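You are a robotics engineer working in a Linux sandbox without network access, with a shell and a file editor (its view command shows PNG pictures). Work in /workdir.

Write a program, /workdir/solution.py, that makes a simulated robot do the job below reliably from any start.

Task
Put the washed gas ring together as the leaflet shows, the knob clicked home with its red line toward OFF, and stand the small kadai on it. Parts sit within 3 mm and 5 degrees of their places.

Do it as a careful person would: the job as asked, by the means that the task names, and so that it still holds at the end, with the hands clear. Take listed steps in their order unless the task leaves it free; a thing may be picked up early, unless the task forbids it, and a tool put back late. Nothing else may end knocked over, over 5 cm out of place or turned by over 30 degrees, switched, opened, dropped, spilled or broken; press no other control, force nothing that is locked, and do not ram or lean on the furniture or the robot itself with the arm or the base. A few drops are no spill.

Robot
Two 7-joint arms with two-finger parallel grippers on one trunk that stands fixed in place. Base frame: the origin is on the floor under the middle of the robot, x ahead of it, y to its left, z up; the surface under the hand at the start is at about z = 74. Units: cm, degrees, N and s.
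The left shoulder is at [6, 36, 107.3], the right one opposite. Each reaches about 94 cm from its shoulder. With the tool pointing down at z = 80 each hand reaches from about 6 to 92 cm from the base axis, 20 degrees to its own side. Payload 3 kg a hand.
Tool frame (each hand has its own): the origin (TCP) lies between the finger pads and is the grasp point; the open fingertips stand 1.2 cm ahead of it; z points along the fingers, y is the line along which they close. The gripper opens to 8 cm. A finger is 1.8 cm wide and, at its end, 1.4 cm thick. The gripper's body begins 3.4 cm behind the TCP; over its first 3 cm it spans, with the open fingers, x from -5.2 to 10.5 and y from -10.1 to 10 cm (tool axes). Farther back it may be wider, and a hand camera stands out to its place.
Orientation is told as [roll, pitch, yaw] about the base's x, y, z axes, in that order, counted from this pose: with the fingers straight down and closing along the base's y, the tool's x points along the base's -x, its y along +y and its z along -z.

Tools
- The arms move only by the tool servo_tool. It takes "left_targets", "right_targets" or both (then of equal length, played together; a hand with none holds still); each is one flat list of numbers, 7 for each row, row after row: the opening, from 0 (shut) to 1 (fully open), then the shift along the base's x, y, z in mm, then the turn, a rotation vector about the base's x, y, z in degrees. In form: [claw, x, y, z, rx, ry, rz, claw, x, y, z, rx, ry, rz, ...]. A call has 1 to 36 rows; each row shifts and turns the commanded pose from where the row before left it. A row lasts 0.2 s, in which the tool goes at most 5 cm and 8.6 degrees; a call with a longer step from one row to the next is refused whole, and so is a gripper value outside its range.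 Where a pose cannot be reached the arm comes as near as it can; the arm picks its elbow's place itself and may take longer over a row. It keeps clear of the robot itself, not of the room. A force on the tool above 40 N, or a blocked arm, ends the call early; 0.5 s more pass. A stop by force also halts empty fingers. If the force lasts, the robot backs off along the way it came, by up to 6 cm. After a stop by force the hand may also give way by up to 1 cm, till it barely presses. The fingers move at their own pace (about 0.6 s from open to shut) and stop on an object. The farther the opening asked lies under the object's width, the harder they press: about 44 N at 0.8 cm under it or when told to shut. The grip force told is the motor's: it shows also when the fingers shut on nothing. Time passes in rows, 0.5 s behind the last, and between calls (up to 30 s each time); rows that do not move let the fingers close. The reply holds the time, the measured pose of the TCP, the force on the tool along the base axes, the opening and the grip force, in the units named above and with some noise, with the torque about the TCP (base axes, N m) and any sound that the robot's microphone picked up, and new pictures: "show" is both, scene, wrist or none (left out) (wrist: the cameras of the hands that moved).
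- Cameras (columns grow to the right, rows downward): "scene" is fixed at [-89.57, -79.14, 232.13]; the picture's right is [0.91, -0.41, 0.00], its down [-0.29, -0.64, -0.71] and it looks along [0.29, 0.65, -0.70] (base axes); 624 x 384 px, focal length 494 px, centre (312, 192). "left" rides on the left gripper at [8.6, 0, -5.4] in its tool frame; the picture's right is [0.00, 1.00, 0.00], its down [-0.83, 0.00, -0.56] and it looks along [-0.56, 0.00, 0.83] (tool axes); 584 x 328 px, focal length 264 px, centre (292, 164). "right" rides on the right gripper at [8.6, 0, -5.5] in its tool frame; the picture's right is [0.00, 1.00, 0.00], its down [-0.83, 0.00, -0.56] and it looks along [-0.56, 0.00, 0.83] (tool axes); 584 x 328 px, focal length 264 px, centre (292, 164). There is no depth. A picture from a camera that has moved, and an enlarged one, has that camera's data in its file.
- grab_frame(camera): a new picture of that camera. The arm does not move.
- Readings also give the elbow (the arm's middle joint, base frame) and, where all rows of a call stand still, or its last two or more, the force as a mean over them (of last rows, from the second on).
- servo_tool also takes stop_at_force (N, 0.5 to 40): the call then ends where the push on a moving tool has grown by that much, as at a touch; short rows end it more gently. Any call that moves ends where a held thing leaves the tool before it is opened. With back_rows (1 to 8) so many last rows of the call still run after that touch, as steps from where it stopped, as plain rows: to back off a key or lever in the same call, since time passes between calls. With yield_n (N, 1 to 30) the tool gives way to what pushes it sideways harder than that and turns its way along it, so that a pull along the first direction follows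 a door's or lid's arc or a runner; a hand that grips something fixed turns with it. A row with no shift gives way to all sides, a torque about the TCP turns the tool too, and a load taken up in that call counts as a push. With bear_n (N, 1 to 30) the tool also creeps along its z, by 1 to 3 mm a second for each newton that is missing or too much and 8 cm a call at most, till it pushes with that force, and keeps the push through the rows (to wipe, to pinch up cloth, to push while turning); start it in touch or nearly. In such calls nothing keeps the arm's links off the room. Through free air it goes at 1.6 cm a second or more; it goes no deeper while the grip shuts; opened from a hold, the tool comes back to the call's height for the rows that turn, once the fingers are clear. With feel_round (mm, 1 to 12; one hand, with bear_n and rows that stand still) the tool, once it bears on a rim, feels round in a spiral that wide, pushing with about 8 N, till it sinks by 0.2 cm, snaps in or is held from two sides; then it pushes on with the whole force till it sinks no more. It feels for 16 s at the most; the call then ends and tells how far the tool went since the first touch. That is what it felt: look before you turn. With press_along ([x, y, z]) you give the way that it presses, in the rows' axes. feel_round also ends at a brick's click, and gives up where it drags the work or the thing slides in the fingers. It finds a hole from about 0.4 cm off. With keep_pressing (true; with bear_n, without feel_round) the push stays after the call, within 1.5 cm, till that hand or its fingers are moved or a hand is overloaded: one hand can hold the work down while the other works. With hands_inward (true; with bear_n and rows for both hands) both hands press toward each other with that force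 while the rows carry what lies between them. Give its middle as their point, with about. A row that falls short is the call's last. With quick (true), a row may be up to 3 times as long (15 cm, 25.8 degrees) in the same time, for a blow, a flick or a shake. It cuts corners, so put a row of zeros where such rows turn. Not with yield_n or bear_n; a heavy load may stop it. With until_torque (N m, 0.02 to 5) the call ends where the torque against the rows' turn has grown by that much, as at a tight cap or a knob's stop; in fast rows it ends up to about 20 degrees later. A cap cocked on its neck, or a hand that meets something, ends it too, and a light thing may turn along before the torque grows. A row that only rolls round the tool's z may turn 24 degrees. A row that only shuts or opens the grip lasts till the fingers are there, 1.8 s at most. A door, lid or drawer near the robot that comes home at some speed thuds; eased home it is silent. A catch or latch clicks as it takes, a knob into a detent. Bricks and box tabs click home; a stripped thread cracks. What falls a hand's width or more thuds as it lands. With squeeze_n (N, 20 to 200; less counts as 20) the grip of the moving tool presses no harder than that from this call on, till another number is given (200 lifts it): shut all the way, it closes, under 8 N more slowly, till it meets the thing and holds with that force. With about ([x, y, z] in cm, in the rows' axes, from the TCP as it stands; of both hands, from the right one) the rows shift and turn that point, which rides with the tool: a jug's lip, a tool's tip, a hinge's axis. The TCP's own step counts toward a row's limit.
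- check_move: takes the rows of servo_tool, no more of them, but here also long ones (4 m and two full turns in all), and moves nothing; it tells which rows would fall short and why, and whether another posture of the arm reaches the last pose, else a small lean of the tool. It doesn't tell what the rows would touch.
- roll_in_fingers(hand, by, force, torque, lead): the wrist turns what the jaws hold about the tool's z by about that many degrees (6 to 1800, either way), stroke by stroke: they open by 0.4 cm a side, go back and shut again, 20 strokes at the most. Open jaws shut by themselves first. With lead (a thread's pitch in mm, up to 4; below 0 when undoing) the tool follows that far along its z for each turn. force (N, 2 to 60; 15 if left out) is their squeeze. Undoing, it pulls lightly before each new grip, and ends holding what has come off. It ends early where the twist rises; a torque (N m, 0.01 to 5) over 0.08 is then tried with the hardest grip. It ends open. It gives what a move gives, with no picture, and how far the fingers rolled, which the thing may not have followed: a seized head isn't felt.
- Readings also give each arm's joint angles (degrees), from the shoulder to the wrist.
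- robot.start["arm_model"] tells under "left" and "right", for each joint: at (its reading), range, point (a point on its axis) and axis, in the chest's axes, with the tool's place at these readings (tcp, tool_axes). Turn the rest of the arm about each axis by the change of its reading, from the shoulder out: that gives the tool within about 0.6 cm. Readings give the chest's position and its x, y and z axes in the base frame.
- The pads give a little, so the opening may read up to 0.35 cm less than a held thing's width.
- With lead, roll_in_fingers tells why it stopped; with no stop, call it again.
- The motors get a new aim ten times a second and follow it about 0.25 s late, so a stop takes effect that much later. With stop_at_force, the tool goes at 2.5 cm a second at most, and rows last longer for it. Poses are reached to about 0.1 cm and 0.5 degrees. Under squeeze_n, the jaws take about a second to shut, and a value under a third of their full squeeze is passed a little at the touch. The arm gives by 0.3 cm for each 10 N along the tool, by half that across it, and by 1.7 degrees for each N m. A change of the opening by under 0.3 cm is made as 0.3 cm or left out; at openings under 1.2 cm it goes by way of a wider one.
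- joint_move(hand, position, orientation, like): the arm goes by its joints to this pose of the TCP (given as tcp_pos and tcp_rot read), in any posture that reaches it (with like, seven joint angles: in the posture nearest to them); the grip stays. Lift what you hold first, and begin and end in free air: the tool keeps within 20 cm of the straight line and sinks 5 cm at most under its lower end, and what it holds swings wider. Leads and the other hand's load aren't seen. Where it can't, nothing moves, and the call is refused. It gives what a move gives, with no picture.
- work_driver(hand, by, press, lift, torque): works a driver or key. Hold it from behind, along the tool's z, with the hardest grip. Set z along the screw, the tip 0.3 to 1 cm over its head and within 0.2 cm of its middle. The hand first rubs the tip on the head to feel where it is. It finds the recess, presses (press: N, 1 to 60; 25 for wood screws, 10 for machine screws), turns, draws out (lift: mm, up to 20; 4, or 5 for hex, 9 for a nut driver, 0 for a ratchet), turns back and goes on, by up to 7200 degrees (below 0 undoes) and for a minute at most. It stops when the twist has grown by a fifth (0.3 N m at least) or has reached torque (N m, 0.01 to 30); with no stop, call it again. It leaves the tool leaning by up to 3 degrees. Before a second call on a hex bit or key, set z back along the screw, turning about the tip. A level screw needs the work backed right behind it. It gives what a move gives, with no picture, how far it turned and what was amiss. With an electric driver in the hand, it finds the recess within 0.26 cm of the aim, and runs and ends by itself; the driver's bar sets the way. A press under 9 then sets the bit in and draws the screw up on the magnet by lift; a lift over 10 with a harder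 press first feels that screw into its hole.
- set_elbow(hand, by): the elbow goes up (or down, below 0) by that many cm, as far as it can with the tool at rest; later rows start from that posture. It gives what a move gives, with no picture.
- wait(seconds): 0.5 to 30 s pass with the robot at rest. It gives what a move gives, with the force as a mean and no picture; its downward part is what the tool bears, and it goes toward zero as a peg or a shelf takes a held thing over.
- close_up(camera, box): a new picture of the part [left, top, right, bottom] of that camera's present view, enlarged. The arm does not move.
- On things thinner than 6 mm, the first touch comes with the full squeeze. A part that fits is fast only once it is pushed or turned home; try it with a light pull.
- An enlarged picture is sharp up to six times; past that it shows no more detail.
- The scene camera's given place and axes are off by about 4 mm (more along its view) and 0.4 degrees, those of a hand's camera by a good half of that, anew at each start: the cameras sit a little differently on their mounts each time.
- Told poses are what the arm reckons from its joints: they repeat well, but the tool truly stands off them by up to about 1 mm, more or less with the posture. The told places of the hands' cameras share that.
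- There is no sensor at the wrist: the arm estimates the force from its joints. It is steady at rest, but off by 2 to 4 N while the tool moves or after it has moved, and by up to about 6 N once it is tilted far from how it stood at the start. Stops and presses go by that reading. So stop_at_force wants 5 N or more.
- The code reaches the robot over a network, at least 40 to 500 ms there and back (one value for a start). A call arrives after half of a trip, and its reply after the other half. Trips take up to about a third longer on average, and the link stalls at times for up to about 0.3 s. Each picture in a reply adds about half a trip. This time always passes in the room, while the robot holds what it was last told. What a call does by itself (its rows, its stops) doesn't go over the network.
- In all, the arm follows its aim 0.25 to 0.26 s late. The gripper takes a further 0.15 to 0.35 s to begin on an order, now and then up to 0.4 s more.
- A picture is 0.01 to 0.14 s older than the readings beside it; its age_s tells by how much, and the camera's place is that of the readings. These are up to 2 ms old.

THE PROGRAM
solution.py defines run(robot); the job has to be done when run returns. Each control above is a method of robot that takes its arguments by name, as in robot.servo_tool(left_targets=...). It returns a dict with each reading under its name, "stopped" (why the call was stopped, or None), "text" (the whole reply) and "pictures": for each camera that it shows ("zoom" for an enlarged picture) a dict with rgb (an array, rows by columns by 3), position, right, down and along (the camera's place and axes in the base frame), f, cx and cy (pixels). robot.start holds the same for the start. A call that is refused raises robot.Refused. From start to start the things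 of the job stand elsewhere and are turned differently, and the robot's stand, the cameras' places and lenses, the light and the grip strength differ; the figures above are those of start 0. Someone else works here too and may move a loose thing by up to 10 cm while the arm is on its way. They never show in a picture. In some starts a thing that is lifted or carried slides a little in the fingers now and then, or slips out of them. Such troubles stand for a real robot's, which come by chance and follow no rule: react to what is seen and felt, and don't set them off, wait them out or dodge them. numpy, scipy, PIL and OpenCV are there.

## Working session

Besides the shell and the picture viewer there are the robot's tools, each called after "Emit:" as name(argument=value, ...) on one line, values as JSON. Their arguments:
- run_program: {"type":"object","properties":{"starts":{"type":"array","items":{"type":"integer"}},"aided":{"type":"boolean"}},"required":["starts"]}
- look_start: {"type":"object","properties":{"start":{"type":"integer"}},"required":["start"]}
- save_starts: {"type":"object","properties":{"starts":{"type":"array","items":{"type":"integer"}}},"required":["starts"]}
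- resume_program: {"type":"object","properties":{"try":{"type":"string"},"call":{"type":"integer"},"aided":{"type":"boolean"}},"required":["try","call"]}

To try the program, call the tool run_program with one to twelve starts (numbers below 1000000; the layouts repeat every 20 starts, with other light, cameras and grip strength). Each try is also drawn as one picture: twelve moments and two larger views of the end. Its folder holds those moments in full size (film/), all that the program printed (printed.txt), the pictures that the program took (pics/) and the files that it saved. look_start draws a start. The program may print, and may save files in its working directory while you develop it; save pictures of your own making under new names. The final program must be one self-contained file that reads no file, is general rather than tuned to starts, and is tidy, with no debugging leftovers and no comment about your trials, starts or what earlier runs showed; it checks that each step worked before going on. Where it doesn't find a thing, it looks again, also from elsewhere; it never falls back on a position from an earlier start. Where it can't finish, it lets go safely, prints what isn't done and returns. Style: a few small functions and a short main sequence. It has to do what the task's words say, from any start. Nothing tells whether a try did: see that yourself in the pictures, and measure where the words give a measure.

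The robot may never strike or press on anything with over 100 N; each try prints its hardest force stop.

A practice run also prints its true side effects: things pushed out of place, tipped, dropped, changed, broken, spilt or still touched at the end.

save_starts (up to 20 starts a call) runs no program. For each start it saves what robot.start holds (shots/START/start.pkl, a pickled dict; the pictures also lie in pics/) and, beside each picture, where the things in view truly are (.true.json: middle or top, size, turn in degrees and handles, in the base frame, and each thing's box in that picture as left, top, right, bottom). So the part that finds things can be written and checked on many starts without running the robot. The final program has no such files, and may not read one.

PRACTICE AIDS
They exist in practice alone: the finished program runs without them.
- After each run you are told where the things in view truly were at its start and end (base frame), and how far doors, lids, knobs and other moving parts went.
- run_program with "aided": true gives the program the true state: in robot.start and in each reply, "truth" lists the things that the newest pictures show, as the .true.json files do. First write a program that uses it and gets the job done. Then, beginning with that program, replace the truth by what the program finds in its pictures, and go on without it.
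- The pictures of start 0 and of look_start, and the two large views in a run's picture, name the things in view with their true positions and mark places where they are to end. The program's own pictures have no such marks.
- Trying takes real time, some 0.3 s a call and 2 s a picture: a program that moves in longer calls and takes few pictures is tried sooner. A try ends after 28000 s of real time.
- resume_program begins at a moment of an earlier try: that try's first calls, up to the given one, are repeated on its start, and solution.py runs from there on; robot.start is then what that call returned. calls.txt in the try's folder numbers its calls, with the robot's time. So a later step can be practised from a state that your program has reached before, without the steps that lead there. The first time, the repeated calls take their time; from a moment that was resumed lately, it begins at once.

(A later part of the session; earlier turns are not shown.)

```bash
cd /workdir && wc -l src/* && cat src/a_geometry.py src/b_things.py
```

```text
  116 src/a_geometry.py
  177 src/b_things.py
  175 src/c_vision.py
  149 src/d_hands.py
  170 src/e_table.py
   69 src/ee_lost.py
  237 src/f_job.py
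 1093 total
"""Put the gas ring together as the leaflet shows and stand the kadai on it.

Units are cm and degrees; a pose is a 4 x 4 matrix in the base frame. Things are
found by fitting their edges to the pictures of the hand cameras.
"""
from copy import copy
from itertools import product

import cv2
import numpy as np
from numpy.linalg import inv, norm
from scipy.optimize import least_squares
from scipy.spatial.transform import Rotation


# ---------------------------------------------------------------- geometry

def pose(x=0.0, y=0.0, z=0.0, roll=0.0, pitch=0.0, yaw=0.0):
    matrix = np.eye(4)
    matrix[:3, :3] = Rotation.from_euler("xyz", [roll, pitch, yaw], degrees=True).as_matrix()
    matrix[:3, 3] = x, y, z
    return matrix


def apply(matrix, points):
    return np.asarray(points) @ matrix[:3, :3].T + matrix[:3, 3]


def shifted(place, shifts):
    """The place moved by each of the shifts (base axes)."""
    places = np.tile(place, (len(shifts), 1, 1))
    places[:, :3, 3] += shifts
    return places


def raised(place, height):
    return pose(z=height) @ place


def upright(place):
    return pose(*place[:3, 3], yaw=yaw_of(place))


def distance(place, other):
    return norm(place[:3, 3] - other[:3, 3])


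def bearing_of(vector):
    return np.degrees(np.arctan2(vector[1], vector[0]))


def yaw_of(matrix):
    return bearing_of(matrix[:, 0])


def tilt_of(matrix):
    return np.degrees(np.arccos(np.clip(matrix[2, 2], -1, 1)))


def wrap(angle, period=360):
    return (angle + period / 2) % period - period / 2


def span(reach, step):
    return np.arange(-round(reach / step), round(reach / step) + 1) * step


def grid(xs, ys, zs=(0,)):
    return np.stack(np.meshgrid(xs, ys, zs), -1).reshape(-1, 3)


def ring(radius, z, x=0.0, y=0.0):
    """A level circle as an edge: an array of short strokes (n, 2, 3)."""
    count = int(np.clip(14 * radius, 12, 120))
    angle = np.linspace(0, 2 * np.pi, count, endpoint=False)[:, None] + [0, 0.01]
    return np.stack([x + radius * np.cos(angle), y + radius * np.sin(angle), z + 0 * angle], -1)


def line(start, end, count=8):
    """A straight edge as an array of short strokes (n, 2, 3)."""
    share = (np.arange(count)[:, None] + [0.5, 0.51]) / count
    return np.add(start, share[..., None] * np.subtract(end, start))


def copies(edges, count):
    """The edges repeated evenly round the z axis."""
    return np.vstack([apply(pose(yaw=360 * k / count), edges) for k in range(count)])


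def tube(inner, outer, bottom, top, x=0.0, y=0.0):
    return x, y, 0, 0, inner or -1, outer, bottom, top


def block(x0, x1, y0, y1, bottom, top):
    return (x0 + x1) / 2, (y0 + y1) / 2, abs(x1 - x0) / 2 - 0.1, abs(y1 - y0) / 2 - 0.1, -1, 0.1, bottom, top


def side_gap(solid, points):
    """How far the points lie outside the outline of a tube or block."""
    out = norm(np.maximum(abs(points[..., :2] - solid[:2]) - solid[2:4], 0), axis=-1)
    return np.maximum(out - solid[5], solid[4] - out)


def hidden(points, eye, solids, place, margin):
    """Which of the points the solids at this place hide from the eye."""
    points, behind = apply(inv(place), points), np.zeros(len(points), bool)
    rays = apply(inv(place), eye) - points + 1e-6
    across = norm(rays[:, :2], axis=1)
    for solid in np.array(solids):
        enters, leaves = np.sort((solid[6:, None] - points[:, 2]) / rays[:, 2], axis=0)
        nearest = ((solid[:2] - points[:, :2]) * rays[:, :2]).sum(1) / across ** 2
        half = (norm(solid[2:4]) + solid[5] + margin) / across
        first, last = np.maximum(enters, nearest - half).clip(0.005), np.minimum(leaves, nearest + half).clip(None, 1)
        crossings = points + np.linspace(first, last, 10)[1:, :, None] * rays
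        behind |= (side_gap(solid, crossings) < margin).any(0) & (first < last)
    return behind


# ---------------------------------------------------------------- the things

TABLE_Z, PLATE_Z = 74.0, 80.0
TRAY_FLOOR, TRAY_RIM = 0.4, 1.3                 # over the table
BURNER, SPINDLE = (12.59, 4.21), (0, -3.3)    # on the stove, from its red dot


def tint(rgb, weights, low, high):
    """From 0 to 1, how strongly a colour leans the given way, whatever its brightness."""
    return np.clip((np.log(rgb + 12) @ np.float32(weights) - low) / (high - low), 0, 1)


def red(rgb):
    return tint(rgb, (1, -1.5, 0.5), 0.25, 0.5)


def brass(rgb):
    return tint(rgb, (-0.7, 1.7, -1), 0.15, 0.3)


def tray_colour(rgb):
    return tint(rgb, (-1, 0.5, 0.5), 0.06, 0.2)


def plain(rgb):
    return 1 - np.maximum(brass(rgb), tray_colour(rgb))


class Shape:
    """A thing in its own frame: origin in the middle of its foot, z up."""

    def __init__(self, name, solids, circles, details=(), outline=(), underside=None,
                 colour=plain, patch=None, share=0.5, period=0):
        self.name = name
        self.bodies = [(solids, pose())]                    # tubes and blocks, the widest first
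        self.radius, self.waist = solids[0][5], np.mean(solids[0][6:])
        self.circles = circles                              # edges round the z axis
        self.sharp = np.array([*circles, *details])         # edges to measure by
        self.edges = np.array([*self.sharp, *outline])      # edges to know it by
        self.points = self.edges[:, 0]                      # points to keep clear of
        self.patch, self.colour, self.share = patch, colour, share      # points, a share of which have the colour
        self.period = period                                # the turn after which it looks the same; 0 if round
        self.underside = None if underside is None else Shape(
            name, solids, underside, colour=plain if colour is red else colour, patch=patch * (1, 1, 0))

    def face(self, place, eye):
        """The shape as it looks from there."""
        return self.underside if self.underside and apply(inv(place), eye)[2] < self.waist else self

    def lies(self, step):
        """Ways in which it may come to lie after a fall, as poses about the middle of its waist."""
        step, most = (step, 180) if self.underside else (step / 2.5, 40)
        return [pose(yaw=yaw) @ pose(roll=tilt) @ pose(z=-self.waist) for tilt in np.arange(0, most + 1, step)
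                for yaw in np.linspace(0, 360, int(360 * np.sin(np.radians(tilt)) / step) or 1, endpoint=False)]

    def lowest(self, place):
        return min(place[2, 3], apply(place, self.points)[:, 2].min())

    def bodies_at(self, place):
        return [(solids, place @ where) for solids, where in self.bodies]

    def attach(self, part, place):
        """From now on the part at this place counts as a piece of the shape."""
        self.bodies = self.bodies + part.bodies_at(place)
        self.points = np.vstack([self.points, apply(place, part.points)])
        if part is not DRIP_TRAY:       # it mirrors the things on it, which blurs its edges
            def joined(own, new):
                covered = hidden(own[:, 0], apply(place, (0, 0, 30)), *self.bodies[-1], 0)
                return np.vstack([own[~covered], apply(place, new)])

            self.sharp, self.edges = joined(self.sharp, part.sharp), joined(self.edges, part.edges)


def rings(*sizes, at=(0, 0)):
    return np.vstack([ring(radius, z, *at) for radius, z in sizes])


def loop(*corners, count=8):
    return np.vstack([line(a, b, count) for a, b in zip(corners, corners[1:])])


def rectangle(x, y, z):
    return copies(loop((x, -y, z), (x, y, z), (-x, y, z), count=36), 2)


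def handle(side):
    """One edge of the tube that a handle of the kadai is bent from."""
    arms = [line((way * (2.37 + side), 9.2, 5.05), (way * (2.2 + side), 10.8, 5.62), 5) for way in (-1, 1)]
    return np.vstack(arms + [line((-1.4, 11.4 + side, 5.8), (1.4, 11.4 + side, 5.8), 5)])


CASE = block(-3, 22.6, -7.4, 15.8, TABLE_Z - PLATE_Z, -0.3)
STOVE = Shape(
    "stove",
    [CASE, tube(0, 2.3, 0, 1.1, *BURNER), tube(0, 1.0, 1.2, 2.2, *BURNER), tube(0, 0.3, 0, 1.6, *SPINDLE)],
    rings((0.555, 0.03)),
    np.vstack([rings((2.3, 0), (2.08, 1.22), (0.646, 2.42), (0.646, 2.42), at=BURNER), rings((1.1, 0.29), at=SPINDLE)]),
    rectangle(12.8, 11.6, 0) + (9.85, 4.2, 0),
    colour=red, patch=ring(0.25, 0), period=360)
DRIP_TRAY = Shape(
    "drip tray",
    [tube(7.0, 7.55, 0.2, 0.95), tube(2.4, 7.0, 0, 0.2), tube(2.4, 2.9, 0.2, 1.05)],
    rings((7.56, 1.0), (2.38, 1.09), (3.1, 0.25)),
    patch=ring(5, 0.3)[::8])
BASE = Shape(
    "burner base",
    [tube(1.07, 2.7, 0.5, 1.6), tube(1.07, 1.85, 1.6, 2.1), tube(1.07, 2.2, 0.15, 0.5)],
    rings((1.058, 2.2), (1.695, 2.2), (1.85, 2.05), (1.85, 1.6), (2.695, 1.6), (2.695, 0.5)),
    underside=rings((2.24, 0), (1.19, 0), (1.07, 0.15), (2.695, 0.5), (2.695, 1.6)),
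    patch=ring(2.1, 1.6)[::2])
FLAME_RING = Shape(
    "flame ring",
    [tube(1.92, 2.9, 0, 1.3)],
    rings((1.91, 1.3), (2.895, 1.3), (2.89, 0.02)),
    underside=rings((2.04, 0), (1.92, 0.15), (2.89, 0.02), (2.895, 1.3)),
    colour=brass, patch=ring(2.4, 1.3)[::2])
TOP = Shape(
    "burner top",
    [tube(0, 2.95, 0.6, 1.2), tube(0, 1.7, 0.1, 0.6)],
    rings((2.9, 1.23), (2.94, 0.6)),
    underside=rings((1.85, 0.19), (1.67, 0), (2.94, 0.6), (2.9, 1.23)),
    patch=rings((1, 1.4), (2.4, 1.4))[::2])
POT_REST = Shape(
    "pot rest",
    [tube(7.75, 8.5, 0, 0.7), *[block(3.6 * way, 9.2 * way, -0.2, 0.2, 4.8, 6) for way in (-1, 1)],
     *[block(-0.2, 0.2, 3.6 * way, 9.2 * way, 4.8, 6) for way in (-1, 1)]],
    rings((7.74, 0.7), (8.49, 0.7)),
    copies(np.vstack([line((3.8, y, 5.98), (9, y, 5.98)) for y in (-0.185, 0.185)]), 4),
    patch=ring(8.15, 0.7)[::8], period=90)
KNOB = Shape(
    "knob",
    [tube(0, 1.9, 0, 0.48), tube(0, 1.48, 0.48, 2.2)],
    rings((1.89, 0), (1.89, 0.49), (1.53, 0.49), (1.39, 2.24)),
    np.vstack([line((0.1, y, 2.44), (1.25, y, 2.44), 12) for y in (-0.187, 0.187)]),
    underside=rings((0.46, 0), (1.89, 0), (1.89, 0.49), (1.39, 2.24)),
    colour=red, patch=copies(ring(0.8, 2.44)[:1], 24), share=0.06, period=360)
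KADAI = Shape(
    "kadai",
    [tube(0, 8.6, 4, 5), tube(0, 8.1, 2.5, 4), tube(0, 7.2, 0.5, 2.5), block(-2.8, 2.8, -12, 12, 4.9, 5)],
    rings((8.47, 5.14), *[(8.665, 5.14)] * 3),       # the outer edge of its rim shows better and counts more
    copies(np.vstack([handle(-0.22), handle(0.22)]), 2),
    patch=ring(4, 0.2)[::8], period=180)


class Step:
    """One picture of the leaflet."""

    def __init__(self, part, seat, grips, width, opening, hover=8, peek=(0, 0, 8), press=0):
        self.part = part
        self.seat = seat            # where it belongs, in the stove's frame
        self.grips = grips          # poses of the hand in the part's frame
        self.width = width          # what the fingers close on
        self.opening = opening      # how wide they come down
        self.hover = hover          # from how far back the hand sees the whole part
        self.peek = peek            # shift of the hand from where it sees the seat past the part
        self.press = press          # the most that it may be pushed with, if it clicks home


def grips_round(z):
    return [pose(z=z, yaw=yaw) for yaw in range(0, 360, 10)]


PRONG_GRIPS = [pose(yaw=yaw) @ pose(-6.5, 0, 5.4) for yaw in range(0, 360, 90)]
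FLAT_GRIPS = [pose(z=1.95, yaw=yaw) for yaw in np.arange(22.5, 360, 45)]
WALL_GRIPS = [pose(yaw=side + way * yaw) @ pose(0, 7.84, 3.5, roll=-19) @ pose(yaw=90 - 90 * way)
              for side, way, yaw in product((90, 270), (1, -1), (-56.25, -33.75, -11.25, 11.25))]
STEPS = [
    Step(DRIP_TRAY, pose(*BURNER), grips_round(1.7), 5.55, 8, peek=(-5.5, 0, 5)),
    Step(BASE, pose(*BURNER, 1.2), grips_round(1.7), 5.3, 6.8),
    Step(FLAME_RING, pose(*BURNER, 2.8), grips_round(1.5), 5.75, 7.1),
    Step(TOP, pose(*BURNER, 3.5), grips_round(1.7), 5.8, 7.2),
    Step(POT_REST, pose(*BURNER, yaw=45), PRONG_GRIPS, 0.4, 2.8),
    Step(KNOB, pose(*SPINDLE, 0.3, yaw=90), FLAT_GRIPS, 2.7, 4.2, press=34),
    Step(KADAI, pose(*BURNER, 6), WALL_GRIPS, 0.3, 2.8, hover=15, peek=(4, 0, 6)),
]
```

```bash
cd /workdir && cat src/c_vision.py src/d_hands.py
```

```text
# ---------------------------------------------------------------- seeing

RANDOM = np.random.default_rng(0)


class Picture:
    """One picture together with the pose of the camera that took it and the bodies of the fingers in it."""

    def __init__(self, data, camera, fingers=()):
        self.camera, self.eye, self.fingers = camera, camera[:3, 3], fingers
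        self.f, self.centre = data["f"], np.array([data["cx"], data["cy"]]) - 0.5
        self.rgb = data["rgb"].astype(np.float32)
        self.colours = {colour: colour(self.rgb) for colour in (red, brass, plain)}
        self.soft = cv2.GaussianBlur(np.sqrt(self.rgb), (0, 0), 1.0)
        gx, gy = np.gradient(self.soft, axis=(1, 0))
        xx, yy, xy = (gx * gx).sum(2), (gy * gy).sum(2), (gx * gy).sum(2)
        slope = xx + yy + 1e-6
        ridge = cv2.morphologyEx(slope ** 0.5, cv2.MORPH_TOPHAT, cv2.getStructuringElement(cv2.MORPH_ELLIPSE, (5, 5))) ** 2
        weight = ridge / (ridge + 0.002 + 0.04 * slope) / slope       # shading and highlights make no ridges
        self.grain = cv2.GaussianBlur(np.dstack([xx - yy, 2 * xy]) * weight[..., None], (0, 0), 1.0)

    def pixels(self, points):
        seen = apply(inv(self.camera), points)
        return self.centre + self.f * seen[..., :2] / np.maximum(seen[..., 2:], 0.1)

    def shows(self, points, margin=4):
        pixels = self.pixels(points)
        return ((pixels > margin) & (pixels < np.array(self.rgb.shape[1::-1]) - margin)).all(-1)

    def pixel_size(self, place):
        return distance(place, self.camera) / self.f

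    def traces(self, points, places):
        """Columns and rows at which the points of a thing show, for each of many places of it."""
        seen = np.float32(inv(self.camera)[:3] @ places) @ np.float32(np.c_[points, np.ones(len(points))].T)
        scale = np.float32(self.f) / np.maximum(seen[:, 2], 0.1)
        return seen[:, 0] * scale + np.float32(self.centre[0]), seen[:, 1] * scale + np.float32(self.centre[1])

    def agreement(self, edges, places):
        """For each place, how well the picture shows these edges (1 at best)."""
        scores = []
        for some in batches(places):
            (u, v), (u1, v1) = self.traces(edges[:, 0], some), self.traces(edges[:, 1], some)
            a, b, grain = u1 - u, v1 - v, cv2.remap(self.grain, u, v, cv2.INTER_LINEAR)
            scores.append((((b * b - a * a) * grain[..., 0] - 2 * a * b * grain[..., 1]) / (a * a + b * b + 1e-9)).mean(1))
        return np.concatenate(scores)

    def colour_match(self, shape, places):
        """For each place, how well the picture shows the shape's colour (1 at best)."""
        shares = [cv2.remap(self.colours[shape.colour], *self.traces(shape.patch[:, 0], some), cv2.INTER_LINEAR).mean(1)
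                  for some in batches(places)]
        return 0.2 + 0.8 * np.minimum(np.concatenate(shares) / shape.share, 1)

    def visible(self, edges, shape, place, others):
        """Those of the shape's edges that are in view; others are the bodies of other things."""
        points = apply(place, edges[:, 0])
        clear = self.shows(points)
        for bodies, margin in ((shape.bodies_at(place), -0.03), ([*others, *self.fingers], 0.15)):
            for body in bodies:
                clear &= ~hidden(points, self.eye, *body, margin)
        return edges[clear]

    def nearest_edges(self, strokes, reach):
        """For each stroke, the strongest edge within reach pixels across it: pixel, normal, weight."""
        start, end = self.pixels(strokes).transpose(1, 0, 2)
        normal = (end - start)[:, ::-1] * [1, -1] / norm(end - start, axis=1)[:, None]
        steps = span(reach + 1, 0.5)
        across = (start[:, None] + steps[:, None] * normal[:, None]).astype(np.float32)
        profile = cv2.remap(self.soft, across, None, cv2.INTER_LINEAR, borderMode=cv2.BORDER_REPLICATE)
        slope, steps = norm(profile[:, 2:] - profile[:, :-2], axis=2), steps[2:-2]
        before, here, after = slope[:, :-2], slope[:, 1:-1], slope[:, 2:]
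        peaks = here * (here > before) * (here >= after)
        best = np.arange(len(start)), (np.sqrt(peaks) * np.exp(-(steps / reach) ** 2)).argmax(1)
        fine = 0.25 * (before - after)[best] / np.minimum((before - 2 * here + after)[best], -1e-6)
        offset = steps[best[1]] + np.clip(fine, -0.25, 0.25)
        return start + offset[:, None] * normal, normal, np.clip(peaks[best] / 0.3, 0, 1)


def batches(places):
    return np.array_split(places, len(places) // 2000 + 1)


def views_of(pictures, shape, place, others, kind="sharp"):
    """Pairs of a picture and the edges of this kind that it should show of the shape at about this place."""
    views = [(picture, picture.visible(getattr(shape.face(place, picture.eye), kind), shape, place, others))
             for picture in pictures]
    return [(picture, edges) for picture, edges in views if len(edges) >= 10]


def agreement(views, places):
    return np.average([picture.agreement(edges, places) for picture, edges in views], 0, [len(edges) for _, edges in views])


def climb(views, guess, spread, pivot=None):
    """The pose that agrees best with the views, out of many drawn ever closer round the best so far.

    The spread tells how far it may be shifted along and turned about the axes of the pivot (or its own).
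    """
    pivot, places = guess if pivot is None else pivot, guess[None]
    for scale, count in ((1, 20000), (0.3, 6000), (0.1, 4000)):
        count //= len(views) ** 2
        changes = RANDOM.normal(size=(count, 6)) * spread * scale * RANDOM.uniform(0.3, 1.2, (count, 1)) ** 2
        moves = shifted(pose(), changes[:, :3])
        moves[:, :3, :3] = Rotation.from_rotvec(changes[:, 3:], degrees=True).as_matrix()
        places = pivot @ moves @ inv(pivot) @ places[RANDOM.integers(len(places), size=count)]
        scores = agreement(views, places) - 0.04 * norm(places[:, :3, 3] - guess[:3, 3], axis=1)
        places = places[np.argsort(scores)[-40:]]
    return places[-1]


def fit(views, guess, slack, pivot=None):
    """The pose close to the guess that lays the edges on the pictures; the slack is told like a spread."""
    pivot, change = guess if pivot is None else pivot, np.zeros(6)

    def moved(change):
        return pivot @ pose(*change) @ inv(pivot) @ guess

    def misfit(change, matches, reach):
        place = moved(change)
        miss = np.concatenate([weight * ((picture.pixels(apply(place, edges[:, 0])) - found) * normal).sum(1)
                               for (picture, edges), (found, normal, weight) in zip(views, matches)])
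        return np.r_[miss / np.sqrt(np.hypot(1, miss * 5 / reach)), change / slack]

    for reach in (4, 3, 2) if views else ():
        matches = [picture.nearest_edges(apply(moved(change), edges), reach) for picture, edges in views]
        change = least_squares(misfit, change, method="lm", max_nfev=60, args=(matches, reach)).x
    return moved(change)


def measure(pictures, shape, guess, others, slack, spread=None, pivot=None, least=0.1):
    """A score for how well the pictures show the shape about the guess, and its pose there."""
    views = views_of(pictures, shape, guess, others, "edges")
    if spread and views:
        guess = climb(views, guess, spread, pivot)
    views = views_of(pictures, shape, guess, others)
    if sum(len(edges) for _, edges in views) < least * len(shape.sharp):
        return 0, guess
    place, colours = fit(views, guess, slack, pivot), []
    for picture, patch in views_of(pictures, shape, place, others, "patch"):
        face = shape.face(place, picture.eye)
        if len(patch) > 0.7 * len(face.patch):
            colours.append(picture.colour_match(face, place[None])[0])
    return (agreement(views, place[None])[0] * max(colours, default=1) if views else 0), place


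def likely_places(picture, shape, edges, places, before=None):
    """The few places at which the picture best shows these edges of the shape, and the one before did not."""
    for some in (edges[::len(edges) // 12], edges):
        scores = picture.agreement(some, places) - (before.agreement(some, places).clip(0) if before else 0)
        scores *= picture.colour_match(shape, places)
        best = np.argsort(scores)[-3000:]
        scores, places = scores[best], places[best]
    return spaced(scores, places, 5)


def spaced(scores, places, count):
    """The best few of the places that lie at least 2 cm apart, each with its score."""
    scores, places, best = np.array(scores), np.array(places), []
    while len(best) < count and scores.max(initial=0) > 0.1:
        best.append((scores.max(), places[scores.argmax()]))
        scores[norm(places[:, :2, 3] - best[-1][1][:2, 3], axis=1) < 2] = 0
    return best


def best_turn(picture, shape, place):
    if not shape.face(place, picture.eye).period:
        return place
    places = place @ np.array([pose(yaw=yaw) for yaw in span(shape.period / 2, shape.period / 600)])
    return places[(picture.agreement(shape.edges, places) * picture.colour_match(shape, places)).argmax()]


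def best_of(sightings):
    return max(sightings, key=lambda sighting: sighting[0], default=(0, None))


# ---------------------------------------------------------------- the hands
# A hand's frame has its origin at the TCP, z toward the wrist and the camera on the side of -x.

CAMERA_MOUNT = pose(-8.55, 0, 5.44, pitch=-34.2) @ pose(roll=180, yaw=90)
FINGER_EDGES = np.vstack([line(ends[:3], ends[3:], 14) for ends in [
    (-0.857, 1.405, -1.037, -0.85, 1.424, 0.333), (-0.833, 0.944, -0.995, -0.84, 0.943, 0.322),
    (-0.862, 0.8, 0.477, 0.648, 0.798, 0.483), (0.814, 0.654, 0.493, 0.783, -0.064, 0.488),
    (0.896, 0.004, 0.51, 0.913, 0.001, -0.263), (-0.747, 0.827, -1.158, -0.719, 0.016, -1.161),
    (-0.85, 1.541, 0.446, -0.94, 2.107, 1.425), (0.941, 0.808, 0.481, 0.981, 1.054, 0.908)]])
BODY = [block(-2.2, 2.2, -10.3, 10.3, 3.4, 11), block(-11.2, -2, -1.9, 1.9, 4.9, 10), block(2, 5.4, -1.9, 1.9, 4.6, 9)]
SHOULDER, ARM_REACH, STIFFNESS = (6, 36, 107.3), 70, 33


def fingers(width):
    return [block(-1, 1, side * (width / 2 + inner), side * (width / 2 + outer), bottom, top) for side in (-1, 1)
            for inner, outer, bottom, top in ((0, 1.5, -1.2, 0.5), (0.7, 2.7, 0.5, 3.5))]


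class Setback(Exception):
    """Something did not go as meant; the step may be tried again."""


class Hand:
    def __init__(self, robot, name):
        self.robot, self.name = robot, name
        self.side = 1 if name == "left" else -1
        self.shoulder = np.multiply(SHOULDER, (1, self.side, 1))
        self.read(robot.start)
        self.opening, self.mount = 8, CAMERA_MOUNT
        self.way_back = None        # while it holds a part: its pose for putting that down
        self.calibrate(robot.start["pictures"][name])

    def read(self, reply):
        self.pose = pose(*reply[self.name + "_tcp_pos"], *reply[self.name + "_tcp_rot"])
        self.force = np.array(reply[self.name + "_force"])
        self.width = reply[self.name + "_grip_width"]
        return reply

    def calibrate(self, data):
        """Finds where the camera truly sits from how it sees the fingers."""
        edges = FINGER_EDGES + [0, self.width / 2, 0]
        edges = np.vstack([edges, edges * [1, -1, 1]])
        picture, shifts = Picture(data, self.mount), grid(span(0.8, 0.05), span(0.8, 0.05), span(1, 0.1))
        places = shifted(pose(), shifts @ self.mount[:3, :3].T)
        guess = places[picture.agreement(edges, places).argmax()]
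        self.mount = inv(fit([(picture, edges)], guess, (0.3, 0.3, 0.3, 0.05, 0.05, 0.5), self.mount)) @ self.mount

    def bearing(self, place):
        """The yaw at which the wrist is in the middle of its range there."""
        return bearing_of(place[:2, 3] - self.shoulder[:2]) - 45 * self.side

    def twist(self, place):
        return wrap(yaw_of(place) - self.bearing(place))

    def stretch(self, place):
        """The distance from the shoulder to the wrist."""
        x, y, z = apply(place, (0, 0, 20.7)) - self.shoulder
        return np.hypot(np.hypot(x, y) - 8.8, z)

    def figures(self, place):
        roll, pitch, _ = Rotation.from_matrix(place[:3, :3]).as_euler("xyz", degrees=True)
        return np.r_[place[:3, 3], roll, pitch, self.bearing(place) + self.twist(place)]

    def rows(self, start, end, shares):
        """Rows through these shares of the way, turning as the wrist's range allows."""
        start, end = self.figures(start), self.figures(end)
        way = [pose(*(start + share * (end - start))) for share in shares]
        return [[self.opening / 8, *10 * (b[:3, 3] - a[:3, 3]),
                 *Rotation.from_matrix(b[:3, :3] @ a[:3, :3].T).as_rotvec(degrees=True)] for a, b in zip(way, way[1:])]

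    def targets(self, rows):
        return {self.name + "_targets": np.ravel(rows).tolist()}

    def can_reach(self, places):
        rows = [row for a, b in zip([self.pose, *places], places) for row in self.rows(a, b, np.linspace(0, 1, 4))]
        return "every row is in reach" in self.robot.check_move(**self.targets(rows))["text"]

    def play(self, rows, **options):
        for first in range(0, len(rows), 36):
            reply = self.read(self.robot.servo_tool(**self.targets(rows[first:first + 36]), **options))
            if self.way_back is not None and (self.width < 0.15 or "left the tool" in (reply["stopped"] or "")):
                self.way_back = None
                raise Setback("the part has slipped out of the fingers")
            if reply["stopped"]:
                break
        return reply

    def move(self, target, pace=3.0):
        """Goes smoothly through free air, at about pace cm a row."""
        change = self.figures(target) - self.figures(self.pose)
        time = np.linspace(0, 1, 3 + int(max(norm(change[:3]) / pace, abs(change[3:]).sum() / 5.4)))
        reply = self.play(self.rows(self.pose, target, [*(time * time * (3 - 2 * time)), 1]))
        if reply["stopped"] or distance(self.pose, target) > 1.5:
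            raise Setback(f"the {self.name} hand did not arrive: {reply['stopped'] or 'out of reach'}")

    def travel(self, target, height):
        """Goes up to the height, over to the target and down to it; a short way it goes straight."""
        change = self.figures(target) - self.figures(self.pose)
        if norm(change[:2]) > 2 or abs(change[3:]).sum() > 15:
            if self.pose[2, 3] < height - 1:
                self.move(raised(self.pose, height - self.pose[2, 3]))
            if target[2, 3] < height - 1:
                self.move(raised(target, height - target[2, 3]))
        self.move(target)

    def feel(self, target, pace, short=0.0):
        """Goes slowly, stopping at a touch; says whether it got to within short of the target."""
        for _ in range(3):
            count = 2 + int(distance(self.pose, target) / pace)
            stopped = self.play(self.rows(self.pose, target, np.linspace(0, 1, count)), stop_at_force=7)["stopped"]
            if not stopped or distance(self.pose, target) < short:
                break
        return distance(self.pose, target) < short

    def open_to(self, opening):
        self.opening = min(opening, 8)
        self.play([[self.opening / 8, 0, 0, 0, 0, 0, 0]] * 2)

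    def let_go(self, opening, back):
        """Opens the fingers and draws them back along their length."""
        self.way_back = None
        self.open_to(opening)
        self.move(self.pose @ pose(z=3), pace=0.7)
        self.move(self.pose @ pose(z=back - 3))

    def look(self):
        data = self.robot.grab_frame(camera=self.name)["pictures"][self.name]
        return Picture(data, self.pose @ self.mount, [(fingers(self.width), self.pose)])

    def close_up(self, picture, points):
        """An enlarged picture of where these points show."""
        pixels, size = picture.pixels(points), np.array(picture.rgb.shape[1::-1])
        middle = (pixels.min(0) + pixels.max(0)) / 2
        half = size / 2 * np.clip(((np.ptp(pixels, axis=0) + 30) / size).max(), 0.3, 1)
        middle = np.clip(middle, half, size - half)
        box = np.r_[middle - half, middle + half].round().astype(int).tolist()
        return Picture(self.robot.close_up(camera=self.name, box=box)["pictures"]["zoom"], picture.camera, picture.fingers)

    def park(self):
        """Goes up and aside; by the joints if the wrist has wound itself up."""
        place = pose(34, 56 * self.side, 110)
        try:
            if distance(self.pose, place) > 3:
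                self.travel(place, 103)
        except Setback:
            posture = self.robot.start[self.name + "_joint angles"]
            self.read(self.robot.joint_move(hand=self.name, position=place[:3, 3].tolist(), orientation=[0, 0, 0], like=posture))
```

```bash
cd /workdir && cat src/e_table.py src/ee_lost.py
```

```text
# ---------------------------------------------------------------- what is where

STILL_THERE, SEEN, CERTAIN = 0.27, 0.35, 0.48      # scores that a sighting needs
VIEWPOINTS = [{"left": (53, 42), "right": (53, -14)}, {"left": (68, 30), "right": (66, -8)},
              {"left": (40, 20), "right": (42, -34)}, {"left": (58, 60), "right": (64, -34)}]
SEARCH_ORDER = [POT_REST, DRIP_TRAY, KADAI, FLAME_RING, KNOB, BASE, TOP]
LEVEL = (0.5, 0.5, 0.01, 0.02, 0.02, 0.5)
SHIFTED = (0.5, 0.5, 0.01, 0.02, 0.02, 0.02)
FREE = (0.3, 0.3, 0.3, 1, 1, 2)
HELD = (0.2, 0.04, 0.2, 0.3, 1, 0.3)
TUMBLED = (0.3, 0.3, 0.3, 3, 3, 2)
SPREAD = {LEVEL: (0.6, 0.6, 0, 0, 0, 0.3), FREE: (0.8, 0.8, 0.3, 3, 3, 4), HELD: (0.7, 0.1, 0.8, 0.6, 10, 0.5),
          TUMBLED: (0.3, 0.3, 0.3, 10, 10, 4)}


class Table:
    """The places of the stove and the loose parts, as last seen."""

    def __init__(self):
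        self.stove, self.places, self.trays = copy(STOVE), {}, []
        self.first_pictures = []
        self.vacated = []       # free, flat places from which parts were taken
        self.bumps = []         # points at which the fingers met something

    def seat(self, step, like):
        """The pose of the part on its seat, turned as nearly like this place as the leaflet allows."""
        seat = self.places[self.stove] @ step.seat
        turn = yaw_of(like) - yaw_of(seat)
        return upright(seat @ pose(yaw=turn - wrap(turn, step.part.period) if step.part.period else turn))

    def mark_fitted(self, step):
        self.stove.attach(step.part, inv(self.places[self.stove]) @ self.seat(step, self.places.pop(step.part)))

    def others(self, shape):
        """The bodies of all but the shape."""
        return [body for other, place in self.places.items() if other is not shape for body in other.bodies_at(place)]

    def obstacles(self, shape):
        """Points on the edges of all but the shape."""
        things = [apply(place, other.points) for other, place in self.places.items() if other is not shape]
        rims = [apply(place, rectangle(x - inset, y - inset, TRAY_RIM)[:, 0])
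                for place, x, y in self.trays for inset in (0, 0.6)]
        return np.vstack(things + rims + self.bumps)

    def top(self, but=None):
        """The height of the highest thing."""
        return self.obstacles(but)[:, 2].max()

    def level(self, points):
        """The height of what a thing would stand on at these points."""
        level = np.full(len(points), TABLE_Z)
        for place, x, y in self.trays:
            level[(abs(apply(inv(place), points)[:, :2]) < (x, y)).all(1)] = TABLE_Z + TRAY_FLOOR
        if self.stove in self.places:
            level[side_gap(np.array(CASE), apply(inv(self.places[self.stove]), points)) < 0] = PLATE_Z
        return level

    def standing_places(self, picture, shape, middle, reach):
        """Places in view, round the middle, where the shape could stand on the table, the stove or its seat."""
        steps = span(reach, min(1.6 * picture.pixel_size(pose(*middle, TABLE_Z)), 0.3))
        points = grid(steps, steps) + (*middle, 0)
        points[:, 2] = PLATE_Z if shape is self.stove else self.level(points)
        for seat in [self.seat(step, pose()) for step in STEPS if step.part is shape and self.stove in self.places]:
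            points[norm(points[:, :2] - seat[:2, 3], axis=1) < 0.7 * shape.radius, 2] = seat[2, 3]
        leaflet = max((place[0, 3] + max(x, y) + 2 for place, x, y in self.trays), default=np.inf)
        return shifted(pose(), points[picture.shows(points) & (points[:, 0] < leaflet)])

    def taken(self, shape, place):
        """Whether the middle of another thing is there."""
        middles = [apply(where, (*BURNER, 0) if other is self.stove else (0, 0, 0))
                   for other, where in self.places.items() if other is not shape]
        return any(norm(middle[:2] - place[:2, 3]) < 3 for middle in middles)

    def search(self, picture, shape, middle, reach):
        """The best sighting of the shape standing within reach of the middle."""
        places = self.standing_places(picture, shape, middle, reach)
        guesses = likely_places(picture, shape, shape.circles, places) if len(places) else []
        return best_of(measure([picture], shape, best_turn(picture, shape, guess), self.others(shape), LEVEL, least=0.45)
                       for _, guess in guesses if not self.taken(shape, guess))

    def note(self, pictures, shapes):
        """Notes the places of those shapes that the pictures show standing."""
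        for shape in shapes:
            score, place = best_of(self.search(picture, shape, picture.eye[:2], 50) for picture in pictures)
            if score > SEEN:
                self.places[shape] = place

    def survey(self, hands):
        """Looks for the trays, the stove and the parts from above, from further places as long as one is missing."""
        shapes = [self.stove, *SEARCH_ORDER]
        for pictures in overviews(hands):
            self.first_pictures += pictures
            if len(self.trays) < 2:
                self.trays = find_trays(self.first_pictures)
            self.note(pictures, [shape for shape in shapes if shape not in self.places])
            if len(self.places) == len(shapes):
                break

    def sharpen(self, hand, picture, shape, guess, slack, pivot=None):
        """Measures the shape once more, in an enlarged picture."""
        enlarged = [hand.close_up(picture, apply(guess, edges[:, 0]))
                    for _, edges in views_of([picture], shape, guess, self.others(shape))]
        views = views_of(enlarged, shape, guess, self.others(shape))
        place = fit(views, guess, slack, pivot)
        self.places[shape] = fit(views, upright(place), LEVEL) if slack is FREE and tilt_of(place) < 2.5 else place
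        return self.places[shape]

    def refine(self, hand, picture, shape, slack=FREE):
        """Measures the shape anew where it was; says whether it is there."""
        before = self.places[shape]
        guesses = [before] if shape is self.stove or not shape.period else [before, best_turn(picture, shape, before)]
        score, place = best_of(measure([picture], shape, guess, self.others(shape), slack, spread)
                               for guess in guesses for spread in (None, SPREAD[slack]))
        if score > STILL_THERE:
            self.sharpen(hand, picture, shape, place, slack)
        return score > STILL_THERE

    def find_again(self, hand, picture, shape, slack=FREE):
        """Measures the shape anew where it was, or else near there."""
        if not self.refine(hand, picture, shape, slack):
            score, place = self.search(picture, shape, self.places[shape][:2, 3], 12)
            if score < SEEN:
                raise Setback(f"the {shape.name} is not where it was")
            self.sharpen(hand, picture, shape, place, slack)
        return self.places[shape]

    def find_seat(self, hand, picture, step, like):
        """Measures the stove anew; gives the part's pose on its seat."""
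        stove = self.find_again(hand, picture, self.stove, LEVEL)
        edges = picture.visible(STOVE.sharp, self.stove, stove, self.others(self.stove))
        if step.press and len(edges) > 10:      # for a close fit only the stove's own edges are true enough
            self.places[self.stove] = fit([(hand.close_up(picture, apply(stove, edges[:, 0])), edges)], stove, SHIFTED)
        return self.seat(step, like)

    def find_in_hand(self, hand, picture, shape, held):
        """The pose of the part in the hand, which may have slid from where it was held."""
        score, place = best_of(measure([picture], shape, hand.pose @ held, self.others(shape), HELD, spread, hand.pose)
                               for spread in (None, SPREAD[HELD]))
        if score < STILL_THERE:
            raise Setback(f"the {shape.name} is not seen in the hand")
        now = inv(self.sharpen(hand, picture, shape, place, HELD, hand.pose)) @ hand.pose
        if shape is KADAI:      # its handles may be out of view, but the fingers stay on the same spot of its wall
            now = pose(yaw=bearing_of(inv(held)[:2, 3]) - bearing_of(now[:2, 3])) @ now
        return inv(now)


def overviews(hands):
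    """Pictures from high above, from one pair of viewpoints after another."""
    for viewpoints in VIEWPOINTS:
        for hand in hands:
            if hand.pose[2, 3] < 102:
                hand.park()
        for hand in hands:
            hand.opening = 8
            hand.travel(pose(*viewpoints[hand.name], 113.5, pitch=25), 110)
        yield [hand.look() for hand in hands]


def find_trays(pictures):
    """The drying trays: the pose of each, half its length and half its width."""
    xs, ys = np.arange(10, 100, 0.25), np.arange(-70, 95, 0.25)
    points = grid(xs, ys, [TABLE_Z + TRAY_RIM]).reshape(len(ys), len(xs), 3)
    mask = np.max([cv2.remap(tray_colour(picture.rgb), np.float32(picture.pixels(points)), None, cv2.INTER_LINEAR)
                   for picture in pictures], axis=0) > 0.6
    mask = cv2.morphologyEx(np.uint8(mask), cv2.MORPH_OPEN, np.ones((3, 3)))
    boxes = [cv2.minAreaRect(np.float32(points[contour[:, 0, 1], contour[:, 0, 0], :2]))
             for contour in cv2.findContours(mask, cv2.RETR_EXTERNAL, cv2.CHAIN_APPROX_SIMPLE)[0]]
    return [(pose(*middle, TABLE_Z, yaw=angle), size[0] / 2, size[1] / 2) for middle, size, angle in boxes if min(size) > 15]


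# ---------------------------------------------------------------- finding a part that was lost

def likely_spots(table, pictures, part):
    """The few points at which pictures from above most likely show the part, lying any way."""
    sightings, above = [], (0, 0, 100)
    burner = table.places[table.stove] @ pose(*BURNER)
    for picture, before in zip(pictures, table.first_pictures):
        sightings.append(table.search(picture, part, picture.eye[:2], 50))
        floor = table.standing_places(picture, part, picture.eye[:2], 50)
        for lie in part.lies(30) if len(floor) else ():
            edges = part.face(lie, above).circles
            edges = edges[~hidden(apply(lie, edges[:, 0]), above, *part.bodies_at(lie)[0], -0.03)]
            places = floor @ raised(lie, -part.lowest(lie))
            for score, place in likely_places(picture, part.underside or part, edges, places, before):
                # parts on edge, and those among the many edges round the burner, are easily seen where there are none
                sightings.append((score * (0.75 + 0.25 * abs(lie[2, 2])) * (1 if distance(place, burner) > 10 else 0.7), place))
    sightings = [(score, place @ pose(z=part.waist)) for score, place in sightings if score > 0.2]
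    return [pose(*place[:3, 3]) for _, place in spaced(*zip(*sightings), 4)] if sightings else []


def look_round(hands, table, part, spot):
    """Pictures of the spot from three sides, plain and enlarged."""
    hand, other = sorted(hands, key=lambda hand: hand.stretch(spot))
    other.park()
    height = max(table.top() + 4, spot[2, 3] + 2 * part.radius + 4)
    over, back = pose(*spot[:2, 3], height), 0.67 * (height - spot[2, 3]) - 5
    pictures, enlarged = [], []
    for twist in (90, 10, -70):
        hand.travel(over @ pose(yaw=hand.bearing(over) + twist * hand.side) @ pose(x=-back), height)
        pictures.append(hand.look())
        enlarged.append(hand.close_up(pictures[-1], apply(spot, ring(part.radius + 1, 0)[:, 0])))
    return pictures, enlarged


def sight_lying(pictures, enlarged, table, part, spot):
    """The best sighting of the part near the spot, lying any way."""
    shifts, others, guesses = grid(*[span(1.8, 0.2)] * 3), table.others(part), []
    shifts = shifts[spot[2, 3] + shifts[:, 2] > table.level(spot[:3, 3] + shifts)]
    for lie in part.lies(22.5):
        views = views_of(pictures, part, spot @ lie, others, "circles")
        if views:
            places = shifted(spot @ lie, shifts)
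            scores = agreement([(picture, edges[::len(edges) // 20 + 1]) for picture, edges in views], places)
            guesses.append((scores.max(), places[scores.argmax()]))
    guesses = [best_turn(pictures[1], part, place) for _, place in sorted(guesses, key=lambda guess: -guess[0])[:12]]
    score, place = best_of(measure(pictures, part, guess, others, TUMBLED, SPREAD[TUMBLED], least=0.9) for guess in guesses)
    if score > SEEN and part.underside:
        place = max((fit(views_of(enlarged, part, guess, others), guess, TUMBLED)
                     for guess in (place, place @ pose(z=2 * part.waist, roll=180))),
                    key=lambda place: sum(len(edges) * (picture.agreement(edges, place[None])[0] - 0.2)
                                          for picture, edges in views_of(enlarged, part, place, others)))
    return score, place


def track_down(hands, table, part):
    """Looks from above for the stove and a part that was lost, then closely wherever the part may lie."""
    examined = []
    for pictures in overviews(hands):
        table.note(pictures, [table.stove])
        best = 0, None
        for spot in likely_spots(table, pictures, part) if table.stove in table.places else ():
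            if best[0] < CERTAIN and all(distance(spot, other) > 1.2 for other in examined):
                examined.append(spot)
                best = best_of([best, sight_lying(*look_round(hands, table, part, spot), table, part, spot)])
        if best[0] > SEEN:
            table.places[part] = best[1]
            return
```

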